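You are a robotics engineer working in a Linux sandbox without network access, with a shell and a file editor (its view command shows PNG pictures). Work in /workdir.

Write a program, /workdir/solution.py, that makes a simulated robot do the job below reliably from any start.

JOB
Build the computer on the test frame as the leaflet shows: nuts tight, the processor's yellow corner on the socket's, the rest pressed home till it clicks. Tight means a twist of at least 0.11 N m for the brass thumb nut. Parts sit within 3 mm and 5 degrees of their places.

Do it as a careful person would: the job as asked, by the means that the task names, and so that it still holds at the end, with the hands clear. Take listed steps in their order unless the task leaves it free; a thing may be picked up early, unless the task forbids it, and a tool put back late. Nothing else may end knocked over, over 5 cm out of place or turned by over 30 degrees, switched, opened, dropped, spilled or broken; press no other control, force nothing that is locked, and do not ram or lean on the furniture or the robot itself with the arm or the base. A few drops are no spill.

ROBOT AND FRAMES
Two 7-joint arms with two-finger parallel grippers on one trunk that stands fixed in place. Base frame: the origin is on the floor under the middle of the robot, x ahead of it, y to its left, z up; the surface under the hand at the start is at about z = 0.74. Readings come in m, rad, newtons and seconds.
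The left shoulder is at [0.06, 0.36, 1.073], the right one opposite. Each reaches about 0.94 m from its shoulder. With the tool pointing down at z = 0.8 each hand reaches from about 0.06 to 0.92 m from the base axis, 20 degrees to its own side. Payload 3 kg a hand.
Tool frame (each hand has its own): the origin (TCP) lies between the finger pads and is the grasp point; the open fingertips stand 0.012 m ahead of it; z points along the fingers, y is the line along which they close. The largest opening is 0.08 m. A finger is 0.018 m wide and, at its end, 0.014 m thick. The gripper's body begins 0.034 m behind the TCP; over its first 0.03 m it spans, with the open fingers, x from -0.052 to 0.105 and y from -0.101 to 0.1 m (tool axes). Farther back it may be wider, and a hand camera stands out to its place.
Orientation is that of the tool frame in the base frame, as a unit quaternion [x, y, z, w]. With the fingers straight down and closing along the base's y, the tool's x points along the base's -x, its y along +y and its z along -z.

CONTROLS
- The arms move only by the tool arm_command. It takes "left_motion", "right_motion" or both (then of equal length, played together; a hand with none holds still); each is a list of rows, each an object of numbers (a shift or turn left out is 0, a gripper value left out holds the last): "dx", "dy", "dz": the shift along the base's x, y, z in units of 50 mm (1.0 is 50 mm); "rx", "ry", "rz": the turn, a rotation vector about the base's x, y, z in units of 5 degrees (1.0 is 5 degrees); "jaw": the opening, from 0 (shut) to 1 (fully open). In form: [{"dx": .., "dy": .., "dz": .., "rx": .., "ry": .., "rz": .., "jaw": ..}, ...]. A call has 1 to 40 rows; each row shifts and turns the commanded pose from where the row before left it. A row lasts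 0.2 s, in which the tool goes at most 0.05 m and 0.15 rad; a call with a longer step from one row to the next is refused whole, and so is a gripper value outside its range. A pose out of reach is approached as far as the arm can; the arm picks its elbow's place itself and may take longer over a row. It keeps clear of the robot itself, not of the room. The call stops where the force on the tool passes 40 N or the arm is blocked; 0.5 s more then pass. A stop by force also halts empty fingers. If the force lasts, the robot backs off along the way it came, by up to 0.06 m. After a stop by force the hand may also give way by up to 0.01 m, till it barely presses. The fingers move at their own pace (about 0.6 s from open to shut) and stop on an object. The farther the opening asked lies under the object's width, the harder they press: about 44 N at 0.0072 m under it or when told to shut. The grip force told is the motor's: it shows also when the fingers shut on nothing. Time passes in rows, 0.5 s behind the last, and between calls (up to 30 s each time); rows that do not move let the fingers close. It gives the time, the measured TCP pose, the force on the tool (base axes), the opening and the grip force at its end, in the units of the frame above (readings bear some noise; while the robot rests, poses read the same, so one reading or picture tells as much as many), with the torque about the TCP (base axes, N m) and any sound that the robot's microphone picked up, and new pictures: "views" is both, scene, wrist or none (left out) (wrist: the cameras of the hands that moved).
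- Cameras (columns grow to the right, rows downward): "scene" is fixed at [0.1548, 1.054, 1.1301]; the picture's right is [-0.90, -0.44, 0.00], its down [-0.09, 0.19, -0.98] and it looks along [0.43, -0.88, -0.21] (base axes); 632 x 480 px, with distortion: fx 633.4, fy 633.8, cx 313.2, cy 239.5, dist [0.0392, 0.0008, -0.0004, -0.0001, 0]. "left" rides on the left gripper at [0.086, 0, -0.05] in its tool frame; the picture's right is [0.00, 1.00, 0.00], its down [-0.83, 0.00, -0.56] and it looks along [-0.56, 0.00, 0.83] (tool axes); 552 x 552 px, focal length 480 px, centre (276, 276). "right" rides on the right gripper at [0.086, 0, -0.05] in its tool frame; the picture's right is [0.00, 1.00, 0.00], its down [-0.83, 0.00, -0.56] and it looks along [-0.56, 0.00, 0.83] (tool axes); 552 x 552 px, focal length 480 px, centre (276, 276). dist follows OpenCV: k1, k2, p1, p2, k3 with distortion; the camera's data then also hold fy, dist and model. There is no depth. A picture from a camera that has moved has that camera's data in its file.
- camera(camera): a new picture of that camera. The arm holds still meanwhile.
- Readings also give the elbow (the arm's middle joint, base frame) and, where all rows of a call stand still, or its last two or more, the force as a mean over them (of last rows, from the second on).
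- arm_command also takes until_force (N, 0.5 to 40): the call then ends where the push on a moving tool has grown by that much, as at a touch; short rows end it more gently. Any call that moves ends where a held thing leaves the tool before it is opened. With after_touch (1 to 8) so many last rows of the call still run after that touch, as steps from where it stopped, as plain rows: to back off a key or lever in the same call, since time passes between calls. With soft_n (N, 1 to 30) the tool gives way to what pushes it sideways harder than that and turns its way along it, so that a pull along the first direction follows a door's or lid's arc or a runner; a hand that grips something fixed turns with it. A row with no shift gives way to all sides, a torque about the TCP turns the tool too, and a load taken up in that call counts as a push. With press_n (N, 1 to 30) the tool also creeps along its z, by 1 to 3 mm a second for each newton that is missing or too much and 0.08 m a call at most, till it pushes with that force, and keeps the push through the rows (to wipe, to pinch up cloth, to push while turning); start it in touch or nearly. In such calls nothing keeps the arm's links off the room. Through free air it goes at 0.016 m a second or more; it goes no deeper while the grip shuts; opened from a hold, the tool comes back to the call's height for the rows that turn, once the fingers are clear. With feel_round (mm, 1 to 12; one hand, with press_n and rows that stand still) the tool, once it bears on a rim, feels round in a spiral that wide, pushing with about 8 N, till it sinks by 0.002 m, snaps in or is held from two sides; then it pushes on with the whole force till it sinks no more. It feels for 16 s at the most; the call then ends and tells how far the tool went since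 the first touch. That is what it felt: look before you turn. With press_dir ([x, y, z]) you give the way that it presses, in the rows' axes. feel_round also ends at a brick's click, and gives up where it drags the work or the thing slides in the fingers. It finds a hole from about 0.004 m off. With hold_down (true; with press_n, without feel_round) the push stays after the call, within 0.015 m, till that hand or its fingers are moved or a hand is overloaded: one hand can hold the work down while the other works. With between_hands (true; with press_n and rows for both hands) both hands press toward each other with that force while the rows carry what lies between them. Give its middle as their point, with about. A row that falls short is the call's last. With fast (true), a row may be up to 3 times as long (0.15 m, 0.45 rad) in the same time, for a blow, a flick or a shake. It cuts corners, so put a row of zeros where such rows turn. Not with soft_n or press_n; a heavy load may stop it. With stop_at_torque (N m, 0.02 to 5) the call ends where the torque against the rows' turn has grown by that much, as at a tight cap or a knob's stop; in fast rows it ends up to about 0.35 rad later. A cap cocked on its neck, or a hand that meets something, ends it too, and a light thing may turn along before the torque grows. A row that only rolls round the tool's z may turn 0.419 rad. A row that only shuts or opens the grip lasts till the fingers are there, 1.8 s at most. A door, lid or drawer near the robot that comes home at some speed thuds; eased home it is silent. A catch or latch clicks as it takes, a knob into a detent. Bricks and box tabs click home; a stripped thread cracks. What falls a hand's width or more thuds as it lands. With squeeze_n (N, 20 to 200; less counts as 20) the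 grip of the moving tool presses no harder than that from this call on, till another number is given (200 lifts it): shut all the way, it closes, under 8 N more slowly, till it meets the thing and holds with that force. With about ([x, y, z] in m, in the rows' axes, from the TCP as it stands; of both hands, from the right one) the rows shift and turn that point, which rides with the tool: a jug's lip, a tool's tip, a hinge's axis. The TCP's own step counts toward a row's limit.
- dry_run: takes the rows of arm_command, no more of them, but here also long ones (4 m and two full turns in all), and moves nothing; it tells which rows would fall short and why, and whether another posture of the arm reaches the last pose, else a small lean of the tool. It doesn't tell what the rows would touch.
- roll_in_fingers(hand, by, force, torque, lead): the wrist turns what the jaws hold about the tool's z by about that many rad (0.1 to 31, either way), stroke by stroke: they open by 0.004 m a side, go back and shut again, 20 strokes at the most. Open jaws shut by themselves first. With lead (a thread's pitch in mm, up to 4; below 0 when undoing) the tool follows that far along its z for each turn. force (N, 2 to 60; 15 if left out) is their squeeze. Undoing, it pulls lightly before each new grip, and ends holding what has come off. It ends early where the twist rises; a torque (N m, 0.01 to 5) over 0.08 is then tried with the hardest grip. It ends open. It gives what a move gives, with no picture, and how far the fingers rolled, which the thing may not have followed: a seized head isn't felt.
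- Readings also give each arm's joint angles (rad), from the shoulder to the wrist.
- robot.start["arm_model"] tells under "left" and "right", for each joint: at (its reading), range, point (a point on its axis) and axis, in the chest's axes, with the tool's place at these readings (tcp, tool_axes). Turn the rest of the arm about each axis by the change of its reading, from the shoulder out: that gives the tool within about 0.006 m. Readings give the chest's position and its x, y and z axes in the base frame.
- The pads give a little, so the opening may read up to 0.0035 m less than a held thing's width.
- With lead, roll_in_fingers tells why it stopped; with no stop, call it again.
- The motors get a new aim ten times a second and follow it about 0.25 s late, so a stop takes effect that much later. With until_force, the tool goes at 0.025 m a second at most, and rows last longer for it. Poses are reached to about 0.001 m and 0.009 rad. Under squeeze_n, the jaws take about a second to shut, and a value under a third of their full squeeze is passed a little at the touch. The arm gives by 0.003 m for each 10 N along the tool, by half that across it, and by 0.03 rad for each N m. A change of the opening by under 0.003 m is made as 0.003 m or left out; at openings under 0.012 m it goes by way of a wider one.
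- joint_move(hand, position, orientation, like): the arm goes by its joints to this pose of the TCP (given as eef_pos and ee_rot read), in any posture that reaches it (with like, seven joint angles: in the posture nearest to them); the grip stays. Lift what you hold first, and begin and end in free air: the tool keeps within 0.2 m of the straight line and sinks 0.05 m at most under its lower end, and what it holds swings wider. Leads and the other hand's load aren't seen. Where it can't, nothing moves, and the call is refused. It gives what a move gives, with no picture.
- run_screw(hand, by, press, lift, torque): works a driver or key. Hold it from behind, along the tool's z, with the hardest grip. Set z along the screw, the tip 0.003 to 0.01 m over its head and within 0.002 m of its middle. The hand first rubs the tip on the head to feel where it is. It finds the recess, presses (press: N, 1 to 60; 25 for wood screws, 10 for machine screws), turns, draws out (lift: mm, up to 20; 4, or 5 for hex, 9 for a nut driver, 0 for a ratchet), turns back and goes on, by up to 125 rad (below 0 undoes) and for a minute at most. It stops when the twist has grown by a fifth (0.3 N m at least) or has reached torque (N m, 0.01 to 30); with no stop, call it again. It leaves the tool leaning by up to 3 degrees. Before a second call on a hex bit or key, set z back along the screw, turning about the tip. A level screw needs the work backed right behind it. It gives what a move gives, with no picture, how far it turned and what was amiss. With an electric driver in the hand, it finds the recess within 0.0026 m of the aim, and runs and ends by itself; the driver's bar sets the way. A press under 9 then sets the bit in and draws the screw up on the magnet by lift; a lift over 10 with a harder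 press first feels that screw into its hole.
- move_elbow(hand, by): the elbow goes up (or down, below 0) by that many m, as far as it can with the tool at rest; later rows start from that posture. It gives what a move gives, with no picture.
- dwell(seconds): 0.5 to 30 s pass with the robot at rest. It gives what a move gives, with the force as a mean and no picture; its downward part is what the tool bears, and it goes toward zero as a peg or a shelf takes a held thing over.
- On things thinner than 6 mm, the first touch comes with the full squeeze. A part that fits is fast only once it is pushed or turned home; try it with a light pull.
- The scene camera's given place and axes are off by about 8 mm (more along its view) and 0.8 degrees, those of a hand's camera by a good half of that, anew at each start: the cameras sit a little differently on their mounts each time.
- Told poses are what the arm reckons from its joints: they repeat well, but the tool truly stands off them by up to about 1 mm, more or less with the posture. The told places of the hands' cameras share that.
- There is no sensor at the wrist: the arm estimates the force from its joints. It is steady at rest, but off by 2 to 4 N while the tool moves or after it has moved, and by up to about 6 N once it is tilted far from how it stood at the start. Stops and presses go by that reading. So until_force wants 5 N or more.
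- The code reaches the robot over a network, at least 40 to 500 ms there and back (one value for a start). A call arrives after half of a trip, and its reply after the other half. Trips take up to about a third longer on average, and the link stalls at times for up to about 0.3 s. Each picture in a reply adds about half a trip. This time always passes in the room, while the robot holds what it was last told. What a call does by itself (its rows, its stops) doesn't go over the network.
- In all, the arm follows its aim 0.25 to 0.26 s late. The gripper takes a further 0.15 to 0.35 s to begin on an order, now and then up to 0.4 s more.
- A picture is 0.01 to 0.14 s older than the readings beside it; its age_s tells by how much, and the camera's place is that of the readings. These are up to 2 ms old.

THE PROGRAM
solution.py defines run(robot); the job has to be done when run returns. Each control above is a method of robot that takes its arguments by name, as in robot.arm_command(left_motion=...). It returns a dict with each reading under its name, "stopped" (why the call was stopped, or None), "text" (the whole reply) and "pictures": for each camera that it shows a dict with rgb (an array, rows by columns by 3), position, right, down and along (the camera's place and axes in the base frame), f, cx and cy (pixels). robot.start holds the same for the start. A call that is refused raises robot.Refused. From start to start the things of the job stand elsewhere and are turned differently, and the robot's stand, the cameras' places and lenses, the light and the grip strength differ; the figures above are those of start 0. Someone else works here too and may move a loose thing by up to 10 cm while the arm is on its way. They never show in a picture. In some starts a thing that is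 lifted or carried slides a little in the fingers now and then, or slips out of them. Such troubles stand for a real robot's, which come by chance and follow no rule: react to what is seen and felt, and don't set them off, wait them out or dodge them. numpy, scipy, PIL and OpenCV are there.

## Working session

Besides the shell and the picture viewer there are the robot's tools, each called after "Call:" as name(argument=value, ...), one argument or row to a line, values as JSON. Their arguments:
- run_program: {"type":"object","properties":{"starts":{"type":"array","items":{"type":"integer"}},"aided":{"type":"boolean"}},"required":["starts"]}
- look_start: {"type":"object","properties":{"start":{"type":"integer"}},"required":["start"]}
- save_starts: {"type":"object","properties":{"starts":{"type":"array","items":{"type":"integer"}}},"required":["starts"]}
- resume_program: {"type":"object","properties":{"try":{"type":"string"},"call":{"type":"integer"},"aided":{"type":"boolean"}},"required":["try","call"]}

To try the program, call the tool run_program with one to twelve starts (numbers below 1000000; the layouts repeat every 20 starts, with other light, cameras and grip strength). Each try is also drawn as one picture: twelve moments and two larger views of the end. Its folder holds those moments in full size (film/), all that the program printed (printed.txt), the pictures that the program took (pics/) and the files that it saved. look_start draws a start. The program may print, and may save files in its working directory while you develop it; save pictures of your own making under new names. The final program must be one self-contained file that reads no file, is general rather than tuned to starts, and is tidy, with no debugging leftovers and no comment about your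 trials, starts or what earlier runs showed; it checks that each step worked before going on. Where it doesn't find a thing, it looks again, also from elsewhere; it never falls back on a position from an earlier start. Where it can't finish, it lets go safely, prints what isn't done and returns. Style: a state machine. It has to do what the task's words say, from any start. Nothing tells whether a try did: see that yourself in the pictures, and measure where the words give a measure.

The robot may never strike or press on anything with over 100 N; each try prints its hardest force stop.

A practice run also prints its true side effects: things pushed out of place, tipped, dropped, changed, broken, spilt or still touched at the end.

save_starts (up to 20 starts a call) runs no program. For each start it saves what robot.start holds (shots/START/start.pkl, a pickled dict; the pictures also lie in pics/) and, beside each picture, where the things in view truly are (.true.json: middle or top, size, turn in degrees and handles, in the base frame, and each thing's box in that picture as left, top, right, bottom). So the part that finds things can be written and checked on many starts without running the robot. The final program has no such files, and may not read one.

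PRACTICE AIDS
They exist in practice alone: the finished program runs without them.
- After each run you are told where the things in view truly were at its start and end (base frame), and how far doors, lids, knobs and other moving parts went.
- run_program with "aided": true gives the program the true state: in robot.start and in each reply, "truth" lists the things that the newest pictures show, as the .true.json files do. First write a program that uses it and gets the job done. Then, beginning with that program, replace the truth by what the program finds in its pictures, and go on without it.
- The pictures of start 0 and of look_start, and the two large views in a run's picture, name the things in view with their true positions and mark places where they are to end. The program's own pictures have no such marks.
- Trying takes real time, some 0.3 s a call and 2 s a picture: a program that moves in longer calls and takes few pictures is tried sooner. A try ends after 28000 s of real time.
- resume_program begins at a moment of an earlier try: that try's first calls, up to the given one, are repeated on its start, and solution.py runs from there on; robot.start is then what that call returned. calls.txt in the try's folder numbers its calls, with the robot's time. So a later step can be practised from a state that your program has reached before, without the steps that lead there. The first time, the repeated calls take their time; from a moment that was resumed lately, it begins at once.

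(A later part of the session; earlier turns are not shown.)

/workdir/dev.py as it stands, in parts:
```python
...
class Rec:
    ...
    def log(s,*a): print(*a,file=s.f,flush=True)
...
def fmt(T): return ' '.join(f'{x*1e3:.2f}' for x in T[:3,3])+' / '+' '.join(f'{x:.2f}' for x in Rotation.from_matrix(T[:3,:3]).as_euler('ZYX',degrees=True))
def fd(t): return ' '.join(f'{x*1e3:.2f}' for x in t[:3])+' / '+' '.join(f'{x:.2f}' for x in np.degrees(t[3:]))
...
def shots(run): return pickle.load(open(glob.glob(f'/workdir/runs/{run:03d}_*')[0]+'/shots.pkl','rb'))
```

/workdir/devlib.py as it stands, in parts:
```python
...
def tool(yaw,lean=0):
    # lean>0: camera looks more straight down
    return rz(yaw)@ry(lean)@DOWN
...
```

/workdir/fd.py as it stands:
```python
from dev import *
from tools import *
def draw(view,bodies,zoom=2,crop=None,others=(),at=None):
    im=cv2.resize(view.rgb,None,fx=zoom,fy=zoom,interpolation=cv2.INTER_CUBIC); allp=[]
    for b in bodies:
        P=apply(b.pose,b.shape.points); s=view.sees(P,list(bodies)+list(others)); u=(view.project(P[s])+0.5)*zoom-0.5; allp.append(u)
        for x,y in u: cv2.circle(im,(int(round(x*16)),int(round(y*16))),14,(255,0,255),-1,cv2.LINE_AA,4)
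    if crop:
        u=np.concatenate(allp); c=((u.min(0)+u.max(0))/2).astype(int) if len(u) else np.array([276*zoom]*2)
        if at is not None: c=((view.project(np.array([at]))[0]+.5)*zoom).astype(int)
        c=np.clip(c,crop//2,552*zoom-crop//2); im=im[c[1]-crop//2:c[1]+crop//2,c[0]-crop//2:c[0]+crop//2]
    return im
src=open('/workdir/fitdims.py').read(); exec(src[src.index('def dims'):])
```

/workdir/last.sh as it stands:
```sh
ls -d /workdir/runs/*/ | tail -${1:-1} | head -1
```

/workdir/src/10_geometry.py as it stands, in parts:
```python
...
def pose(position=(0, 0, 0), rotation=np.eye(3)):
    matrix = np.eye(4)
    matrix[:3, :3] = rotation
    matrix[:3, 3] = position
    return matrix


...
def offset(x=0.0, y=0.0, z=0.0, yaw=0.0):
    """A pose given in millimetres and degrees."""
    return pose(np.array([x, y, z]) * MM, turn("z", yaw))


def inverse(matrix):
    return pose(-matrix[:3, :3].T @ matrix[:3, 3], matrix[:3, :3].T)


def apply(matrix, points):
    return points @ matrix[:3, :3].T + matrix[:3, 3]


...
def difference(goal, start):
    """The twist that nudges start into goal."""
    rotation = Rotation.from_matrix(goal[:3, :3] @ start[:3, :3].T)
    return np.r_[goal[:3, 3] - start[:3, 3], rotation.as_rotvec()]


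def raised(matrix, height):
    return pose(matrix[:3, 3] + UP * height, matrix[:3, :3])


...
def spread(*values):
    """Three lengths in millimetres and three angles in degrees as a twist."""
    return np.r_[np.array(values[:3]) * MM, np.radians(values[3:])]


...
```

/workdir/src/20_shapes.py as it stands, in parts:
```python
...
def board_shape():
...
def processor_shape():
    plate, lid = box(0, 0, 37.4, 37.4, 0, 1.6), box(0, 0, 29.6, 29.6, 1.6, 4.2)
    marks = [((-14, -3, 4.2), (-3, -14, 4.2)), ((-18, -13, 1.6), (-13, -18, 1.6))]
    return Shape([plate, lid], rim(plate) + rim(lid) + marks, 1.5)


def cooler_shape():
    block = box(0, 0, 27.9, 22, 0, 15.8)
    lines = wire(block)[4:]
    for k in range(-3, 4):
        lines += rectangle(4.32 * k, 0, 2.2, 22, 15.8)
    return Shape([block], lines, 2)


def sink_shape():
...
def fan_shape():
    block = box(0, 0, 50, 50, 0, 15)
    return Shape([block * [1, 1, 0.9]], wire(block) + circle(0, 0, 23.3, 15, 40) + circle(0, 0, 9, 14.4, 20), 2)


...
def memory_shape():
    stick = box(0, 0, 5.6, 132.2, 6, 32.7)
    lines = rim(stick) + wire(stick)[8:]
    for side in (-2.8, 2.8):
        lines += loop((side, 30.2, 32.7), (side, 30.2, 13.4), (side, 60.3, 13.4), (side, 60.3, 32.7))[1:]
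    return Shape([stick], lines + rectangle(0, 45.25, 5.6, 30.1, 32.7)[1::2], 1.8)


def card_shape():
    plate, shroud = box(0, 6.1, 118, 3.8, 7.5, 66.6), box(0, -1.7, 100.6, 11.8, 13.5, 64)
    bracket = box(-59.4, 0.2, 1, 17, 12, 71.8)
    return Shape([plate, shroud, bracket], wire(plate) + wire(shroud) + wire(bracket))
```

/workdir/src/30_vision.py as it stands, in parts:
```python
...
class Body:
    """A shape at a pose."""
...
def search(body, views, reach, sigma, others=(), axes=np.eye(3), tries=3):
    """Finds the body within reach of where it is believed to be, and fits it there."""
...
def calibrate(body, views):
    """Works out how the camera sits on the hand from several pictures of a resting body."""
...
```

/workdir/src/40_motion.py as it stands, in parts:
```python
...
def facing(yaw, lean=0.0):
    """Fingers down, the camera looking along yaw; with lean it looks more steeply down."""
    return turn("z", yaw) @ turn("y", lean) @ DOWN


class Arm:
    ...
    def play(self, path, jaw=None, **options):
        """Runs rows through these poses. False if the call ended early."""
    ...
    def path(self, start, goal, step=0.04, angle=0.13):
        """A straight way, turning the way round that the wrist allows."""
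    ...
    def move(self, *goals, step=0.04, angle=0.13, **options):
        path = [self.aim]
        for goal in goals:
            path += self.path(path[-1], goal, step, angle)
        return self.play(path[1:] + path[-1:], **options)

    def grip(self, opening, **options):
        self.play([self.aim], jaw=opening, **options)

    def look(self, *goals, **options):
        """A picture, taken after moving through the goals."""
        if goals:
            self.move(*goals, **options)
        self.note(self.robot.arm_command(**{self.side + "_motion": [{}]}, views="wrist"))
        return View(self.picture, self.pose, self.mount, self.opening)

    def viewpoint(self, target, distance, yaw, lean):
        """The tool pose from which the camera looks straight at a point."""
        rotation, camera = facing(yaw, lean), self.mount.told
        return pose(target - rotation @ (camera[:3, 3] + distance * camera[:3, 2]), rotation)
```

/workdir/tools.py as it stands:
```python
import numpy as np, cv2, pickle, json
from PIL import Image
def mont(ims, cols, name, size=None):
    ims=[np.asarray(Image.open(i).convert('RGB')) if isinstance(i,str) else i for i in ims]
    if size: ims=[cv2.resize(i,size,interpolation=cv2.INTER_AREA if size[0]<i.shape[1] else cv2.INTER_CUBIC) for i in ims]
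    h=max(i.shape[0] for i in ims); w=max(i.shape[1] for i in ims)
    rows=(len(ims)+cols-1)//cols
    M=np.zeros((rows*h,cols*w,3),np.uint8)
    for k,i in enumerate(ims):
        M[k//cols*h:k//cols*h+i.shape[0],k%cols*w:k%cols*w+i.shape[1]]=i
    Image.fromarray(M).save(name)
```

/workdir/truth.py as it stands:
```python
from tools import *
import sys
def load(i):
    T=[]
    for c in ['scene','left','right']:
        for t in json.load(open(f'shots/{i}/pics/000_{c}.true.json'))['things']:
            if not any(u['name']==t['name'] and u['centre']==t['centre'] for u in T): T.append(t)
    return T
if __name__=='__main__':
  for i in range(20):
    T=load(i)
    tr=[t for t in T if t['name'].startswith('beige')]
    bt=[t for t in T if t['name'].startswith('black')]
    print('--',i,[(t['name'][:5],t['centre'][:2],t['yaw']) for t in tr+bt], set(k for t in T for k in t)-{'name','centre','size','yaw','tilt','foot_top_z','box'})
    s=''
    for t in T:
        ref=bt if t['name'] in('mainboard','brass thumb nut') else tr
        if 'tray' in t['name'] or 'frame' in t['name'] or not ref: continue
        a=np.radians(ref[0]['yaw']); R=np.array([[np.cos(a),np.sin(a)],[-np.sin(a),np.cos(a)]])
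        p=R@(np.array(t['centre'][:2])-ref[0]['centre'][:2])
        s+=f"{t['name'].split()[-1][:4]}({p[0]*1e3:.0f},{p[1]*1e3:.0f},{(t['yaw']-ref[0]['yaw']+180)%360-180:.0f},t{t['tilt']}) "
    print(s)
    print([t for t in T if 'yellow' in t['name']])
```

```bash
cd /workdir && grep -v ' shot ' $(./last.sh)log.txt | cut -c1-420
```

```text
[('test ', -86.0, [0.426, -0.023, 0.758]), ('brass', -110.0, [0.343, 0.047, 0.774])]
[{'name': 'brass thumb nut', 'centre': [0.343, 0.047, 0.774], 'size': [0.016, 0.016, 0.016], 'yaw': -110.0, 'tilt': 0, 'foot_top_z': [0.766, 0.782]}]
#2 t=780 l roll by=2 force=15 torque=0.14 lead=0.7 | 343.9 47.7 786.5 ypr 179.2 -0.1 0.0 F [0.4, 0.2, -0.2] T [0.0, 0.0, -0.02] w 24.4/0 fingers rolled: 0.017 strokes: 2 stopped: the twist at the wrist rose to the torque asked for
[('test ', -86.0, [0.426, -0.023, 0.758]), ('brass', -112.0, [0.343, 0.047, 0.774])]
#4 t=804 l roll by=2 force=15 torque=0.18 lead=0.7 | 343.5 48.0 786.7 ypr 115.2 0.0 0.0 F [0.9, -1.6, -0.6] T [0.29, 0.07, 0.04] w 24.1/0 fingers rolled: 2.007 strokes: 4
[('test ', -86.0, [0.426, -0.023, 0.758]), ('brass', -115.0, [0.344, 0.048, 0.774])]
#6 t=827 l roll by=2 force=15 torque=0.22 lead=0.7 | 343.6 47.8 787.0 ypr 122.0 0.2 0.0 F [1.6, -1.2, -0.6] T [0.23, 0.26, 0.05] w 24.9/0 fingers rolled: 2.007 strokes: 3
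[('test ', -86.0, [0.426, -0.023, 0.758]), ('brass', -115.0, [0.344, 0.048, 0.774])]
#8 t=850 l roll by=2 force=15 torque=0.3 lead=0.7 | 343.8 47.7 787.5 ypr 128.7 0.7 0.3 F [1.8, -1.8, 0.1] T [0.29, 0.28, -0.11] w 24.4/0 fingers rolled: 2.007 strokes: 3
[('test ', -86.0, [0.426, -0.023, 0.758]), ('brass', -116.0, [0.344, 0.048, 0.774])]
#10 t=872 l roll by=2 force=15 torque=0.45 lead=0.7 | 344.1 47.5 787.6 ypr 135.2 0.7 0.5 F [0.9, -1.3, -0.6] T [0.18, 0.18, -0.06] w 23.8/0 fingers rolled: 2.007 strokes: 3
[('test ', -86.0, [0.426, -0.023, 0.758]), ('brass', -117.0, [0.344, 0.048, 0.774])]
#12 t=888 l roll by=2 force=15 torque=0.8 lead=0.7 | 343.9 48.9 788.3 ypr 81.8 1.1 -0.1 F [0.3, -0.7, 0.8] T [0.26, 0.09, -0.06] w 24.4/0 fingers rolled: 2.007 strokes: 2
[('test ', -86.0, [0.426, -0.023, 0.758]), ('brass', -118.0, [0.344, 0.048, 0.774])]
```

```bash
cd /workdir && python3 - <<'EOF'
from truth import *
import numpy as np
for i in range(20):
    T=load(i); l=[t for t in T if 'leaflet' in t['name']]; f=[t for t in T if 'frame' in t['name']][0]
    if not l: print(i,f['centre'][:2],f['yaw'],'no leaflet seen',end=' | '); continue
    l=l[0]
    a=np.radians(l['yaw']+90); n=np.array([np.cos(a),np.sin(a)]); b=np.radians(f['yaw']); R=np.array([[np.cos(b),-np.sin(b)],[np.sin(b),np.cos(b)]])
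    st=[np.array(f['centre'][:2])+R@np.array([x,y])*.077 for x in(-1,1) for y in(-1,1)]
    print(i,f['centre'][:2],f['yaw'],l['yaw'],(l['size'],l['tilt']) if i==10 else '',round(min((np.array(l['centre'][:2])-s)@n for s in st),3),end=' | ')
EOF
cat > solution.py <<'EOF'
import sys; sys.path.insert(0,'/workdir')
from dev import *
@main
def run(r):
    L=Arm(r,'left'); L.move(raised(L.aim,0.1),pose((0.42,0.42,1.0),facing(0)),jaw=0.08)
    rep=r.arm_command(right_motion=[{}],left_motion=[{}],views='wrist'); r.start=rep; R=Arm(r,'right')
    B=Body(board_shape(),offset(426,-23.5,765.4,-86))
    vs=[]; r.tag='cal'
    for dx,dy,yaw,lean,d in [(0,0,0,30,.28),(0,.06,0,0,.25),(0,-.06,0,0,.25),(0,0,-40,10,.22),(0,0,60,10,.22),(0,0,120,15,.25),(0,0,90,0,.19)]:
        vs.append(R.look(R.viewpoint(B.pose[:3,3]+[dx,dy,0],d,yaw,lean)))
    r.log(calibrate(B,vs),fd(difference(R.mount.error,np.eye(4))),fmt(B.pose),B.support)
    pickle.dump((R.mount,B.pose),open('/workdir/tmp/R10.pkl','wb'))
    r.tag='close'
    for x,y,yaw,lean in [(-20,22,94,-20),(-20,22,4,-20),(-20,-36,4,-20),(42,12,94,-20),(-4,-66,4,-20),(75,0,94,-20)]:
        R.look(raised(R.aim,0.02),R.viewpoint(apply(B.pose,np.array([x,y,4])*MM),0.15,yaw,lean))
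    R.move(raised(R.aim,0.08))
EOF
```

```text
0 [0.691, -0.006] -180.0 no leaflet seen | 1 [0.445, -0.163] -89.0 no leaflet seen | 2 [0.588, 0.04] -161.0 no leaflet seen | 3 [0.483, -0.066] -78.0 no leaflet seen | 4 [0.365, -0.16] -177.0 -94.0  0.228 | 5 [0.417, -0.122] 169.0 -90.0  0.21 | 6 [0.41, -0.159] -82.0 no leaflet seen | 7 [0.468, -0.014] -109.0 -90.0  0.149 | 8 [0.382, -0.173] -91.0 no leaflet seen | 9 [0.443, -0.018] 77.0 no leaflet seen | 10 [0.429, -0.025] -86.0 -86.0 ([0.42, 0.193, 0.265], 0) 0.219 | 11 [0.505, 0.023] -91.0 no leaflet seen | 12 [0.458, -0.004] -76.0 -92.0  0.165 | 13 [0.394, -0.174] -92.0 -92.0  0.228 | 14 [0.391, -0.12] 172.0 -91.0  0.195 | 15 [0.456, -0.113] -92.0 no leaflet seen | 16 [0.639, -0.02] 172.0 no leaflet seen | 17 [0.457, -0.007] -72.0 no leaflet seen | 18 [0.386, -0.166] -87.0 -100.0  0.215 | 19 [0.447, -0.103] -81.0 no leaflet seen | 
```

Call:
resume_program(
  try="runs/010_start10",
  call=128,
)

```text
start 10: the program ran to its end; ended at 822 s after 29 calls; force stops 0; side effects: none; picture: runs/012_start10/film.png
truly, at the start (base frame, m): test frame middle [0.429, -0.025, 0.758], turned -86.0 degrees; mainboard middle [0.409, 0.281, 0.77], turned -81.0 degrees; processor middle [0.355, -0.324, 0.755], turned -88.0 degrees; brass thumb nut middle [0.523, 0.391, 0.752], turned -81.0 degrees; brass thumb nut middle [0.532, 0.337, 0.752], turned -81.0 degrees; brass thumb nut middle [0.541, 0.282, 0.752], turned -81.0 degrees; brass thumb nut middle [0.549, 0.228, 0.752], turned -81.0 degrees; processor heat sink middle [0.359, -0.399, 0.762], turned -88.0 degrees; processor fan middle [0.449, -0.397, 0.751], turned -88.0 degrees; copper chipset cooler middle [0.518, -0.224, 0.752],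 turned -88.0 degrees; yellow power module middle [0.419, -0.294, 0.75], turned 101.0 degrees; red memory module middle [0.388, -0.218, 0.761], turned -88.0 degrees; red memory module middle [0.389, -0.258, 0.761], turned -88.0 degrees; purple graphics card middle [0.55, -0.354, 0.78], turned -88.0 degrees; black mainboard tray middle [0.436, 0.306, 0.746], turned -81.0 degrees; computer leaflet middle [0.723, 0.019, 0.873], turned -86.0 degrees
truly, at the end (base frame, m): test frame middle [0.426, -0.023, 0.758], turned -86.0 degrees; mainboard middle [0.426, -0.024, 0.781], turned -86.0 degrees; processor middle [0.355, -0.324, 0.755], turned -88.0 degrees; brass thumb nut middle [0.343, 0.047, 0.774], turned -110.0 degrees; brass thumb nut middle [0.497, 0.059, 0.774], turned -104.0 degrees; brass thumb nut middle [0.355, -0.106, 0.774], turned -112.0 degrees; brass thumb nut middle [0.509, -0.094, 0.774], turned -109.0 degrees; processor heat sink middle [0.359, -0.399, 0.762], turned -88.0 degrees; processor fan middle [0.449, -0.397, 0.751], turned -88.0 degrees; copper chipset cooler middle [0.518, -0.224, 0.752], turned -88.0 degrees; yellow power module middle [0.419, -0.294, 0.75], turned 101.0 degrees; red memory module middle [0.388, -0.218, 0.761], turned -88.0 degrees; red memory module middle [0.389, -0.258, 0.761], turned -88.0 degrees; purple graphics card middle [0.55, -0.354, 0.78], turned -88.0 degrees; beige component tray middle [0.446, -0.312, 0.749], turned -88.0 degrees; black mainboard tray middle [0.436, 0.306, 0.746], turned -81.0 degrees
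```

```bash
cd /workdir && grep -v ' shot ' $(./last.sh)log.txt | grep -v 'arm_ motion=[0-9]* |.*/0$' | cut -c1-320;  python3 -c "
from fd import *
S=shots(12)
mont([cv2.resize(s['rgb'][126:426,126:426],None,fx=1.5,fy=1.5,interpolation=cv2.INTER_CUBIC) for s in S[-6:]],3,'tmp/a.png')
"
```

```text
True -0.51 2.13 -1.49 / -0.03 0.65 -0.09 426.29 -23.74 765.51 / -85.58 0.16 -0.04 0.540861560442761
```

View /workdir/tmp/a.png

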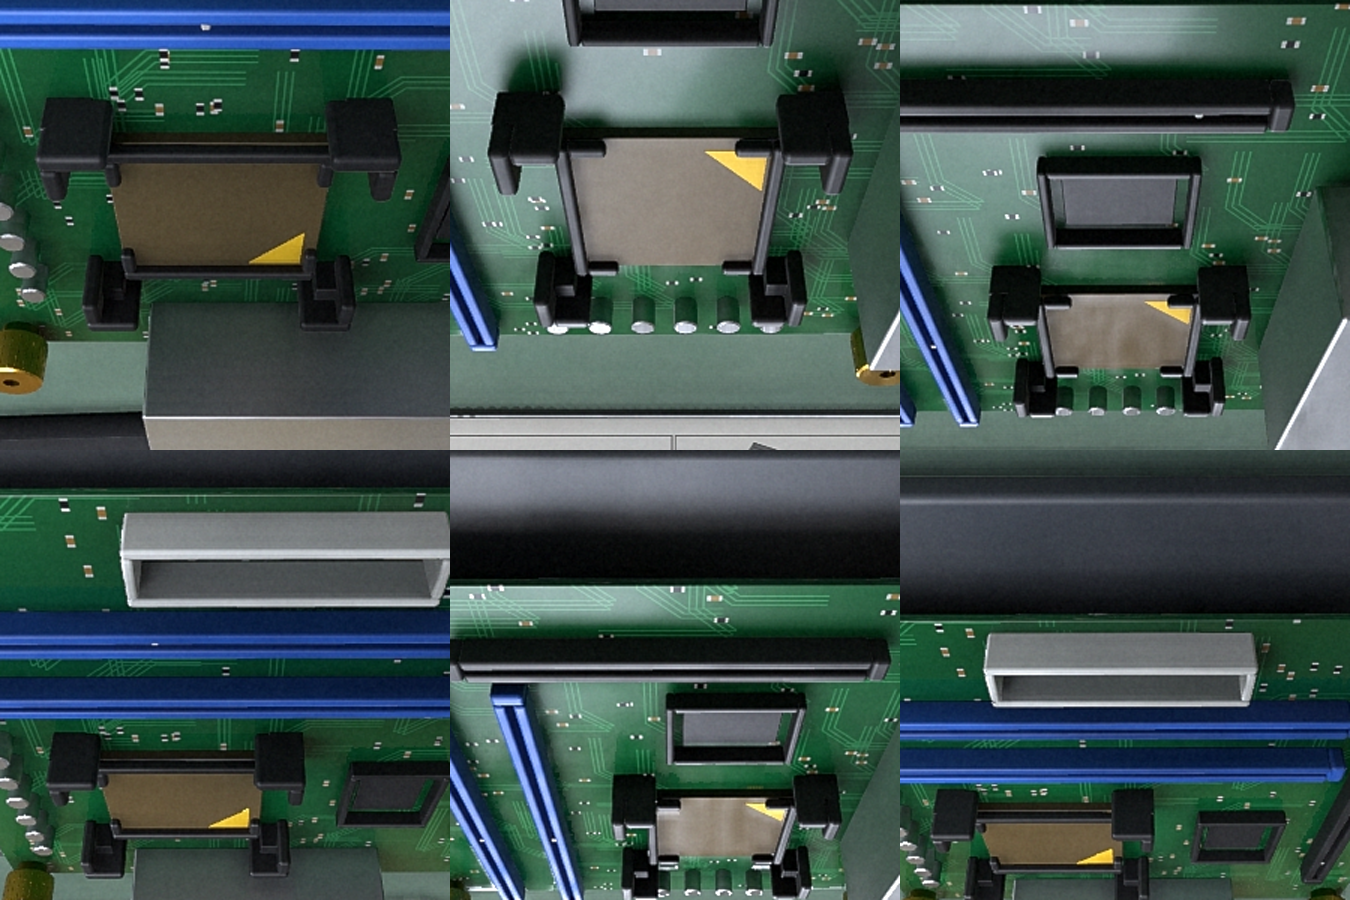

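```bash
cd /workdir && cat > ex.py <<'EOF'
from dev import *
def fine(arm,goal,pts=np.zeros((1,3)),tol=0.35e-3,tries=6):
    for i in range(tries):
        e=apply(goal,pts)-apply(arm.pose,pts); m=np.linalg.norm(e[:,:2],axis=1).max()
        if m<tol: break
        arm.move(goal)
    arm.robot.log('   fine',i,fd(difference(goal,arm.pose)),round(m*1e3,2))
def grasp(x,y,z,yaw,lean=0): return pose(np.array([x,y,z])*MM,facing(yaw,lean))
LEVEL=spread(30,30,.2,.1,.1,30)
def start(r,side='right'):
    r.start=r.arm_command(right_motion=[{}],left_motion=[{}],views='wrist'); R=Arm(r,side); R.mount,Bp=pickle.load(open('/workdir/tmp/R10.pkl','rb'))
    return R,Body(board_shape(),Bp)
def pick(r,R,P,G,op,others=()):
    g=P.pose@G
    v=R.look(pose(np.r_[R.aim[:2,3],.90],R.aim[:3,:3]),pose(np.r_[g[:2,3],.90],g[:3,:3]),raised(g,.05),jaw=op*MM); search(P,[v],(3,3,0,0,0,2),LEVEL); r.log('part',fmt(P.pose),round(P.support,2))
    g=P.pose@G; R.move(g,step=.015); fine(R,g); R.grip(0); v=R.look()
    search(P,[v],(1.5,1.5,0,0,0,1),LEVEL); H=inverse(v.tool)@P.pose; r.log('inhand',fmt(inverse(H)),round(P.support,2))
    return H
def hover(r,R,P,H,B,seat,rimh,others=(),off=(0,0)):
    T=B.pose@seat; g=T@inverse(H)
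    v=R.look(raised(R.aim,.02),pose(np.r_[R.aim[:2,3],.90],R.aim[:3,:3]),pose(np.r_[g[:2,3],.90],g[:3,:3]),raised(g,rimh*MM+.006)); P.pose=v.tool@H
    search(P,[v],(1.5,1.5,0,0,0,1),LEVEL); H2=inverse(v.tool)@P.pose; r.log('inhand',fmt(inverse(H2)),round(P.support,2))
    search(B,[v],(2,2,0,0,0,0.5),spread(2,2,.2,.05,.05,1),[P,*others]); r.log('board',fmt(B.pose),round(B.support,2))
    T=B.pose@seat; g=T@offset(*off)@inverse(H2)
    fine(R,raised(g,rimh*MM+.002),apply(H2,P.shape.points[::9]))
    return T,H2
def rel(r,R,T,H): r.log('   rel',fmt(inverse(T)@R.pose@H))
def press(r,R,T,H,n,**k):
    R.play([R.aim]*k.pop('rows',10),press_n=n,press_dir=[0,0,-1],**k); rel(r,R,T,H)
def check(r,R,P,T,B,others=()):
    v=R.look(); P.pose=T; search(P,[v],(1,1,3,0,0,0),spread(.5,.5,5,3,3,1)); r.log('  seen',fmt(inverse(B.pose)@P.pose),round(P.support,2))
EOF
cat > solution.py <<'EOF'
import sys; sys.path.insert(0,'/workdir')
from ex import *
@main
def run(r):
    R,B=start(r); done=[]
    for name,shape,p0,G,op,seat,rimh,forces in [
      ('cpu',processor_shape(),offset(355,-324,752.8,-88),grasp(0,0,12.3,180),46,offset(-20,22,3.7),1.7,[]),
      ('cooler',cooler_shape(),offset(518,-224,744,-88),grasp(0,0,19,180,15),30,offset(-20,-36,2),2.4,[12,18]),
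      ('sink',sink_shape(),offset(359,-399,744,-88),grasp(0,0,26,180),62,offset(-20,22,7.9),6.7,[12,18]),
      ('fan',fan_shape(),offset(449,-397,744,-88),grasp(0,0,14,90),60,offset(-20,22,37.6),5.7,[12,18])]:
        r.tag=name; r.log('==',name); P=Body(shape,p0)
        H=pick(r,R,P,G,op); T,H=hover(r,R,P,H,B,seat,rimh,done)
        press(r,R,T,H,5,rows=15)
        for f in forces: press(r,R,T,H,f)
        R.grip(op*MM); check(r,R,P,T,B); R.move(raised(R.aim,.05)); check(r,R,P,T,B); done.append(P)
EOF
```

```text
(no output)
```

Call:
resume_program(
  try="runs/012_start10",
  call=157,
)

```text
start 10: the program ran to its end; ended at 952 s after 84 calls; force stops 0; side effects: none; picture: runs/013_start10/film.png
truly, at the start (base frame, m): test frame middle [0.429, -0.025, 0.758], turned -86.0 degrees; mainboard middle [0.409, 0.281, 0.77], turned -81.0 degrees; processor middle [0.355, -0.324, 0.755], turned -88.0 degrees; brass thumb nut middle [0.523, 0.391, 0.752], turned -81.0 degrees; brass thumb nut middle [0.532, 0.337, 0.752], turned -81.0 degrees; brass thumb nut middle [0.541, 0.282, 0.752], turned -81.0 degrees; brass thumb nut middle [0.549, 0.228, 0.752], turned -81.0 degrees; processor heat sink middle [0.359, -0.399, 0.762], turned -88.0 degrees; processor fan middle [0.449, -0.397, 0.751], turned -88.0 degrees; copper chipset cooler middle [0.518, -0.224, 0.752], turned -88.0 degrees; yellow power module middle [0.419, -0.294, 0.75], turned 101.0 degrees; red memory module middle [0.388, -0.218, 0.761], turned -88.0 degrees; red memory module middle [0.389, -0.258, 0.761], turned -88.0 degrees; purple graphics card middle [0.55, -0.354, 0.78], turned -88.0 degrees; black mainboard tray middle [0.436, 0.306, 0.746], turned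 -81.0 degrees; computer leaflet middle [0.723, 0.019, 0.873], turned -86.0 degrees
truly, at the end (base frame, m): test frame middle [0.426, -0.023, 0.758], turned -86.0 degrees; mainboard middle [0.426, -0.024, 0.781], turned -86.0 degrees; brass thumb nut middle [0.343, 0.047, 0.774], turned -110.0 degrees; brass thumb nut middle [0.497, 0.059, 0.774], turned -104.0 degrees; brass thumb nut middle [0.355, -0.106, 0.774], turned -112.0 degrees; brass thumb nut middle [0.509, -0.094, 0.774], turned -109.0 degrees; processor heat sink middle [0.447, -0.002, 0.793], turned -86.0 degrees; processor fan middle [0.447, -0.005, 0.816], turned -87.0 degrees; copper chipset cooler middle [0.389, -0.006, 0.776], turned -86.0 degrees; yellow power module middle [0.419, -0.293, 0.75], turned 98.0 degrees; red memory module middle [0.389, -0.217, 0.761], turned -88.0 degrees; red memory module middle [0.39, -0.257, 0.761], turned -88.0 degrees; purple graphics card middle [0.551, -0.352, 0.78], turned -88.0 degrees; computer leaflet middle [0.723, 0.019, 0.873], turned -86.0 degrees; black mainboard tray middle [0.436, 0.306, 0.746], turned -81.0 degrees; beige component tray middle [0.446, -0.31, 0.749], turned -88.0 degrees
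```

```bash
cd /workdir && grep -v ' shot ' $(./last.sh)log.txt | grep -v 'arm_ motion=[0-9]* |.*/[0-9]*$' | cut -c1-360
```

```text
== cpu
part 355.40 -324.41 752.85 / -87.95 0.02 -0.02 0.56
   fine 2 -0.20 -0.21 0.55 / 0.35 0.03 0.27 0.29
inhand -0.59 0.02 11.64 / -0.39 -0.40 180.00 0.48
inhand -0.67 0.02 11.51 / -0.19 -0.46 179.99 0.5
board 425.97 -24.04 765.72 / -85.59 0.16 -0.06 0.48
   fine 5 0.15 0.32 -0.44 / 0.27 -0.01 0.34 0.51
#17 t=848 r arm_ motion=15 ress_n=5 ss_dir=[0, 0, -1] | 446.6 -1.6 781.5 ypr 94.0 0.6 0.0 F [-1.6, -2.3, 5.6] T [0.2, -0.18, 0.25] w 36.5/27
   rel -0.09 0.27 0.54 / -0.25 -0.35 0.05
  seen -20.39 22.12 3.20 / -0.26 0.13 -0.21 0.65
  seen -20.14 21.96 3.07 / -0.34 0.12 -0.12 0.7
== cooler
part 518.21 -224.81 744.02 / -88.35 0.03 -0.00 0.79
   fine 0 0.01 -0.02 0.32 / -0.02 -0.09 -0.30 0.02
inhand 0.20 0.13 18.69 / -0.14 -14.94 179.87 0.75
inhand 0.11 0.08 18.56 / -0.06 -15.00 179.86 0.83
board 426.30 -24.01 765.73 / -85.73 0.17 -0.03 0.49
   fine 0 -0.08 0.30 -4.53 / -0.45 -0.18 -0.20 0.33
#29 t=868 r arm_ motion=15 ress_n=5 ss_dir=[0, 0, -1] | 388.7 -7.1 787.2 ypr 94.5 14.5 0.2 F [-0.7, -0.5, 4.6] T [0.17, -0.19, 0.12] w 21.5/26
   rel 0.05 -0.36 0.84 / 0.29 0.37 -0.08
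#30 t=870 r arm_ motion=10 ress_n=12 ss_dir=[0, 0, -1] | 389.1 -6.8 787.1 ypr 94.5 14.5 0.2 F [-2.2, -2.3, 10.8] T [0.13, -0.18, 0.08] w 21.5/26
   rel -0.22 0.06 0.73 / 0.29 0.37 -0.08
#31 t=873 r arm_ motion=10 ress_n=18 ss_dir=[0, 0, -1] | 389.1 -6.7 786.9 ypr 94.4 14.5 0.2 F [-3.3, -3.6, 16.0] T [0.11, -0.13, 0.11] w 21.5/26
   rel -0.29 0.10 0.53 / 0.22 0.29 0.01
  seen -19.23 -35.89 3.78 / 0.16 -0.63 0.18 0.84
  seen -20.05 -35.94 3.46 / 0.19 -0.00 0.12 0.82
== sink
part 358.80 -399.49 744.08 / -88.23 0.04 0.01 0.64
   fine 5 -0.20 0.09 0.78 / 0.04 -0.17 0.15 0.36
inhand -0.28 0.07 25.13 / -0.10 -0.08 179.82 0.44
inhand -0.39 0.10 25.09 / -0.18 -0.14 179.83 0.37
board 425.89 -24.10 765.63 / -85.56 0.16 -0.04 0.57
   fine 3 -0.02 0.05 0.36 / 0.11 -0.18 -0.04 0.14
#52 t=904 r arm_ motion=15 ress_n=5 ss_dir=[0, 0, -1] | 446.7 -2.2 800.8 ypr 94.3 0.1 0.3 F [-1.3, -1.3, 4.1] T [0.13, -0.26, 0.12] w 53.9/26
   rel 0.14 0.26 2.14 / 0.04 -0.18 -0.11
#53 t=906 r arm_ motion=10 ress_n=12 ss_dir=[0, 0, -1] | 447.0 -2.2 800.7 ypr 94.3 0.1 0.3 F [-2.9, -3.2, 11.9] T [0.09, -0.21, 0.11] w 53.9/26
   rel 0.17 0.56 2.04 / 0.04 -0.18 -0.11
#54 t=909 r arm_ motion=10 ress_n=18 ss_dir=[0, 0, -1] | 447.1 -2.2 800.6 ypr 94.3 -0.0 0.2 F [-3.4, -2.1, 16.4] T [0.11, -0.19, 0.09] w 53.9/26
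   rel 0.11 0.73 1.94 / 0.04 -0.02 0.05
  seen -20.48 22.54 9.72 / -0.02 0.10 0.04 0.5
  seen -20.22 22.33 10.06 / -0.03 -0.23 0.08 0.67
== fan
part 448.36 -396.32 743.95 / -88.34 0.01 0.07 0.82
   fine 5 -1.36 1.48 -4.55 / 1.03 0.28 0.51 2.01
inhand 2.82 1.21 18.78 / -90.79 0.17 -179.10 0.35
inhand 3.11 1.13 18.84 / -90.88 0.19 -179.12 0.29
board 425.61 -23.73 765.95 / -85.72 0.15 -0.03 0.39
   fine 5 -0.24 -0.12 0.33 / -0.38 0.04 -0.04 0.38
#78 t=943 r arm_ motion=15 ress_n=5 ss_dir=[0, 0, -1] | 447.4 -6.0 829.7 ypr 3.4 -0.2 -0.5 F [-0.3, 0.8, 4.2] T [-0.22, -0.2, 0.17] w 49.3/26
   rel 0.57 -0.09 7.29 / 0.04 0.26 0.07
#79 t=945 r arm_ motion=10 ress_n=12 ss_dir=[0, 0, -1] | 447.7 -6.4 828.6 ypr 3.3 -0.3 -1.0 F [-0.3, -3.9, 11.7] T [-0.49, -0.23, 0.14] w 49.3/26
   rel 1.18 0.21 6.16 / -0.07 -0.32 0.16
#80 t=948 r arm_ motion=10 ress_n=18 ss_dir=[0, 0, -1] | 447.6 -6.2 828.3 ypr 3.3 -0.4 -1.0 F [-0.9, -3.6, 18.5] T [-0.63, -0.22, 0.14] w 49.3/25
   rel 0.98 0.17 5.85 / -0.07 -0.32 0.27
  seen -19.01 22.77 35.55 / -0.48 -0.26 -0.11 0.23
  seen -20.49 22.23 39.57 / 0.26 0.23 -0.29 0.15
```

```bash
cd /workdir && grep -n '^#5[5-9]\|^#6[0-9] ' runs/013_start10/log.txt | cut -c1-150 | head -12; cat >> ex.py <<'EOF'
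def push(r,R,at,yaw,top=36,step=0.0015):
    """closed fingertips on a point"""
    g=pose(at+UP*0.012,facing(yaw)); R.move(raised(R.aim,0.02),raised(g,.03),jaw=0); R.move(raised(g,.002),step=.015)
    for i in range(20):
        ok=R.play([raised(R.aim,-step)]*2,views='none'); r.log('   F',R.force[2],'z',round((R.pose[2,3]-g[2,3])*1e3,2))
        if R.force[2]>top or not ok: break
    R.move(raised(R.pose,.03))
EOF
cat > solution.py <<'EOF'
import sys; sys.path.insert(0,'/workdir')
from ex import *
@main
def run(r):
    R,B=start(r)
    push(r,R,apply(B.pose,np.array([-20,-36,19])*MM),94,top=33)
    push(r,R,apply(B.pose,np.array([-20,22,39.5])*MM),94,top=33)
    R.move(raised(R.aim,.03),jaw=.08)
    P=Body(cooler_shape(),B.pose@offset(-20,-36,3)); R.move(R.viewpoint(P.pose[:3,3],.17,4,-10)); check(r,R,P,P.pose,B)
    P=Body(sink_shape(),B.pose@offset(-20,22,9)); check(r,R,P,P.pose,B)
EOF
```

```text
87:#55 t=910 r arm_ motion=1 | 447.0 -2.2 800.8 ypr 94.3 0.1 0.4 F [-1.1, -0.3, 1.2] T [0.08, -0.24, 0.09] w 61.8/0
88:#56 shot 14 right sink
90:#57 t=912 r arm_ motion=3 | 446.1 -2.4 843.3 ypr 94.3 -0.0 0.3 F [-0.7, -0.6, -0.4] T [0.16, -0.22, 0.01] w 61.8/0
91:#58 shot 15 right sink
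94:#59 t=917 r arm_ motion=19 | 448.9 -397.1 804.8 ypr 1.9 0.1 0.2 F [-0.4, 0.9, 1.1] T [0.1, -0.15, 0.01] w 61.8/0
95:#60 shot 16 right fan
97:#61 t=920 r arm_ motion=5 | 449.5 -397.9 762.5 ypr 1.1 -0.3 -1.0 F [-3.0, -0.4, 17.9] T [-0.77, -0.08, 0.06] w 59.2/1
98:#62 t=921 r arm_ motion=2 | 449.6 -397.9 762.5 ypr 1.1 -0.3 -1.0 F [-2.9, -0.4, 17.9] T [-0.75, -0.1, 0.05] w 59.2/1
99:#63 t=922 r arm_ motion=2 | 449.6 -397.9 762.5 ypr 1.1 -0.3 -1.0 F [-2.6, -0.4, 17.8] T [-0.75, -0.08, 0.06] w 59.2/1
100:#64 t=923 r arm_ motion=2 | 449.6 -397.9 762.5 ypr 1.0 -0.3 -1.0 F [-2.5, -0.3, 17.9] T [-0.77, -0.07, 0.03] w 59.2/1
101:#65 t=924 r arm_ motion=2 | 449.7 -397.8 762.5 ypr 1.0 -0.3 -1.0 F [-2.6, -0.2, 17.9] T [-0.75, -0.09, 0.04] w 59.2/1
102:#66 t=925 r arm_ motion=2 | 449.7 -397.8 762.5 ypr 1.1 -0.3 -1.0 F [-2.5, -0.2, 17.8] T [-0.77, -0.09, 0.05] w 59.2/2
```

Call:
resume_program(
  try="runs/013_start10",
  call=215,
)

```text
start 10: the program ran to its end; ended at 948 s after 33 calls; force stops 0; side effects: none; picture: runs/014_start10/film.png
truly, at the start (base frame, m): test frame middle [0.429, -0.025, 0.758], turned -86.0 degrees; mainboard middle [0.409, 0.281, 0.77], turned -81.0 degrees; processor middle [0.355, -0.324, 0.755], turned -88.0 degrees; brass thumb nut middle [0.523, 0.391, 0.752], turned -81.0 degrees; brass thumb nut middle [0.532, 0.337, 0.752], turned -81.0 degrees; brass thumb nut middle [0.541, 0.282, 0.752], turned -81.0 degrees; brass thumb nut middle [0.549, 0.228, 0.752], turned -81.0 degrees; processor heat sink middle [0.359, -0.399, 0.762], turned -88.0 degrees; processor fan middle [0.449, -0.397, 0.751], turned -88.0 degrees; copper chipset cooler middle [0.518, -0.224, 0.752], turned -88.0 degrees; yellow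 power module middle [0.419, -0.294, 0.75], turned 101.0 degrees; red memory module middle [0.388, -0.218, 0.761], turned -88.0 degrees; red memory module middle [0.389, -0.258, 0.761], turned -88.0 degrees; purple graphics card middle [0.55, -0.354, 0.78], turned -88.0 degrees; black mainboard tray middle [0.436, 0.306, 0.746], turned -81.0 degrees; computer leaflet middle [0.723, 0.019, 0.873], turned -86.0 degrees
truly, at the end (base frame, m): test frame middle [0.426, -0.023, 0.758], turned -86.0 degrees; mainboard middle [0.426, -0.024, 0.781], turned -86.0 degrees; brass thumb nut middle [0.344, 0.048, 0.774], turned -110.0 degrees; brass thumb nut middle [0.497, 0.059, 0.774], turned -104.0 degrees; brass thumb nut middle [0.355, -0.106, 0.774], turned -112.0 degrees; brass thumb nut middle [0.509, -0.094, 0.774], turned -109.0 degrees; processor heat sink middle [0.447, -0.002, 0.792], turned -86.0 degrees; processor fan middle [0.449, -0.397, 0.751], turned -88.0 degrees; copper chipset cooler middle [0.389, -0.007, 0.775], turned -86.0 degrees; yellow power module middle [0.419, -0.294, 0.75], turned 98.0 degrees; red memory module middle [0.388, -0.218, 0.761], turned -88.0 degrees; red memory module middle [0.389, -0.258, 0.761], turned -88.0 degrees; purple graphics card middle [0.55, -0.354, 0.78], turned -88.0 degrees; black mainboard tray middle [0.436, 0.306, 0.746], turned -81.0 degrees; beige component tray middle [0.446, -0.312, 0.749], turned -88.0 degrees; computer leaflet middle [0.723, 0.019, 0.873], turned -86.0 degrees
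```

```bash
cd /workdir && grep -v ' shot ' $(./last.sh)log.txt | grep -v 'arm_ motion=[0-9]* .*/[0-9]*$' | cut -c1-360 | tr '\n' ' '
```

```text
   F 0.9 z 0.81    F 2.4 z 0.01    F 6.5 z -0.09    F 9.5 z -0.19    F 14.9 z -0.29    F 17.9 z -0.29 #10 t=923 r arm_ motion=2 views=none | 388.6 -6.8 795.3 ypr 94.2 0.2 -0.2 F [-5.8, -6.5, 22.4] T [0.26, -0.05, 0.13] w 0.0/19 heard: snap    F 22.4 z -1.29    F 24.5 z -1.29    F 30.2 z -1.29    F 33.0 z -1.39    F 38.6 z -1.39    F 0.5 z 0.95    F 4.3 z 0.45    F 8.3 z 0.45    F 10.8 z 0.45    F 16.1 z 0.45    F 18.8 z 0.35    F 21.4 z 0.35 #25 t=938 r arm_ motion=2 views=none | 446.5 -1.8 816.3 ypr 94.3 0.1 -0.1 F [-5.4, -6.4, 24.8] T [-0.07, 0.16, 0.15] w 0.0/20 heard: snap    F 24.8 z -0.75    F 29.4 z -0.75    F 32.0 z -0.75    F 37.4 z -0.75   seen -20.10 -36.56 2.11 / -0.11 -0.38 0.90 0.74   seen -20.14 21.14 9.10 / -0.02 -0.18 -0.09 0.55 
```

```bash
cd /workdir && cat > solution.py <<'EOF'
import sys; sys.path.insert(0,'/workdir')
from ex import *
@main
def run(r):
    R,B=start(r); L=Arm(r,'left'); L.mount=pickle.load(open('/workdir/tmp/L10.pkl','rb')); done=[]
    r.log('== fan'); P=Body(fan_shape(),offset(449,-397,744,-88))
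    H=pick(r,R,P,grasp(-0.5,0,16,90),54); T,H=hover(r,R,P,H,B,offset(-20,22,38.4),5.7)
    press(r,R,T,H,5,rows=15); R.grip(.06); check(r,R,P,T,B)
    push(r,R,apply(B.pose,np.array([-20,22,54])*MM),4,top=33)
    for name,shape,p0,G,op,seat,rimh in [
      ('ram',memory_shape(),offset(389,-258,744.5,-88),grasp(0,0,30,90),18,offset(31,12,1),5.8),
      ('gpu',card_shape(),offset(550,-354,744,-88),grasp(0,0.2,60,180),28,offset(-4,-72,1),5.4)]:
        r.tag=name; r.log('==',name); P=Body(shape,p0)
        H=pick(r,R,P,G,op)
        R.move(raised(R.aim,.02),step=.01); R.move(raised(R.aim,.1)); g=offset(430,-100,850,0 if name=='gpu' else 90)@(offset(yaw=180) if name=='gpu' else np.eye(4)); R.move(g@inverse(H)); v=R.look()
        L.move(L.viewpoint(g[:3,3]+[0,0,.02],.2,-90,-45)); w=L.look(); pickle.dump((v.tool@H),open(f'/workdir/tmp/{name}_held.pkl','wb')); L.move(pose((0.42,0.42,1.0),facing(0)))
        if name=='gpu': break
        T,H=hover(r,R,P,H,B,seat,rimh)
        press(r,R,T,H,5,rows=15); R.look(); press(r,R,T,H,12);  R.grip(op*MM); check(r,R,P,T,B)
        push(r,R,apply(B.pose,np.array([31,12,35])*MM),4,top=33)
EOF
```

```text
(no output)
```

Call:
resume_program(
  try="runs/014_start10",
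  call=248,
)

```text
start 10: the program ran to its end; ended at 1084 s after 97 calls; force stops 16, the hardest at 62 N; side effects: tc fan is still touched; picture: runs/015_start10/film.png
truly, at the start (base frame, m): test frame middle [0.429, -0.025, 0.758], turned -86.0 degrees; mainboard middle [0.409, 0.281, 0.77], turned -81.0 degrees; processor middle [0.355, -0.324, 0.755], turned -88.0 degrees; brass thumb nut middle [0.523, 0.391, 0.752], turned -81.0 degrees; brass thumb nut middle [0.532, 0.337, 0.752], turned -81.0 degrees; brass thumb nut middle [0.541, 0.282, 0.752], turned -81.0 degrees; brass thumb nut middle [0.549, 0.228, 0.752], turned -81.0 degrees; processor heat sink middle [0.359, -0.399, 0.762], turned -88.0 degrees; processor fan middle [0.449, -0.397, 0.751], turned -88.0 degrees; copper chipset cooler middle [0.518, -0.224, 0.752], turned -88.0 degrees; yellow power module middle [0.419, -0.294, 0.75], turned 101.0 degrees; red memory module middle [0.388, -0.218, 0.761], turned -88.0 degrees; red memory module middle [0.389, -0.258, 0.761], turned -88.0 degrees; purple graphics card middle [0.55, -0.354, 0.78], turned -88.0 degrees; black mainboard tray middle [0.436, 0.306, 0.746], turned -81.0 degrees; computer leaflet middle [0.723, 0.019, 0.873], turned -86.0 degrees
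truly, at the end (base frame, m): test frame middle [0.425, -0.024, 0.758], turned -86.0 degrees; mainboard middle [0.425, -0.024, 0.781], turned -86.0 degrees; brass thumb nut middle [0.343, 0.047, 0.774], turned -110.0 degrees; brass thumb nut middle [0.496, 0.058, 0.774], turned -104.0 degrees; brass thumb nut middle [0.354, -0.107, 0.774], turned -112.0 degrees; brass thumb nut middle [0.508, -0.095, 0.774], turned -109.0 degrees; processor heat sink middle [0.446, -0.003, 0.792], turned -86.0 degrees; processor fan middle [0.427, -0.114, 0.924], turned -90.0 degrees; copper chipset cooler middle [0.388, -0.007, 0.775], turned -86.0 degrees; yellow power module middle [0.419, -0.294, 0.75], turned 98.0 degrees; red memory module middle [0.388, -0.218, 0.761], turned -88.0 degrees; red memory module middle [0.39, -0.258, 0.761], turned -88.0 degrees; purple graphics card middle [0.55, -0.354, 0.78], turned -88.0 degrees; beige component tray middle [0.446, -0.312, 0.749], turned -88.0 degrees; black mainboard tray middle [0.436, 0.306, 0.746], turned -81.0 degrees; computer leaflet middle [0.723, 0.019, 0.873], turned -86.0 degrees
```

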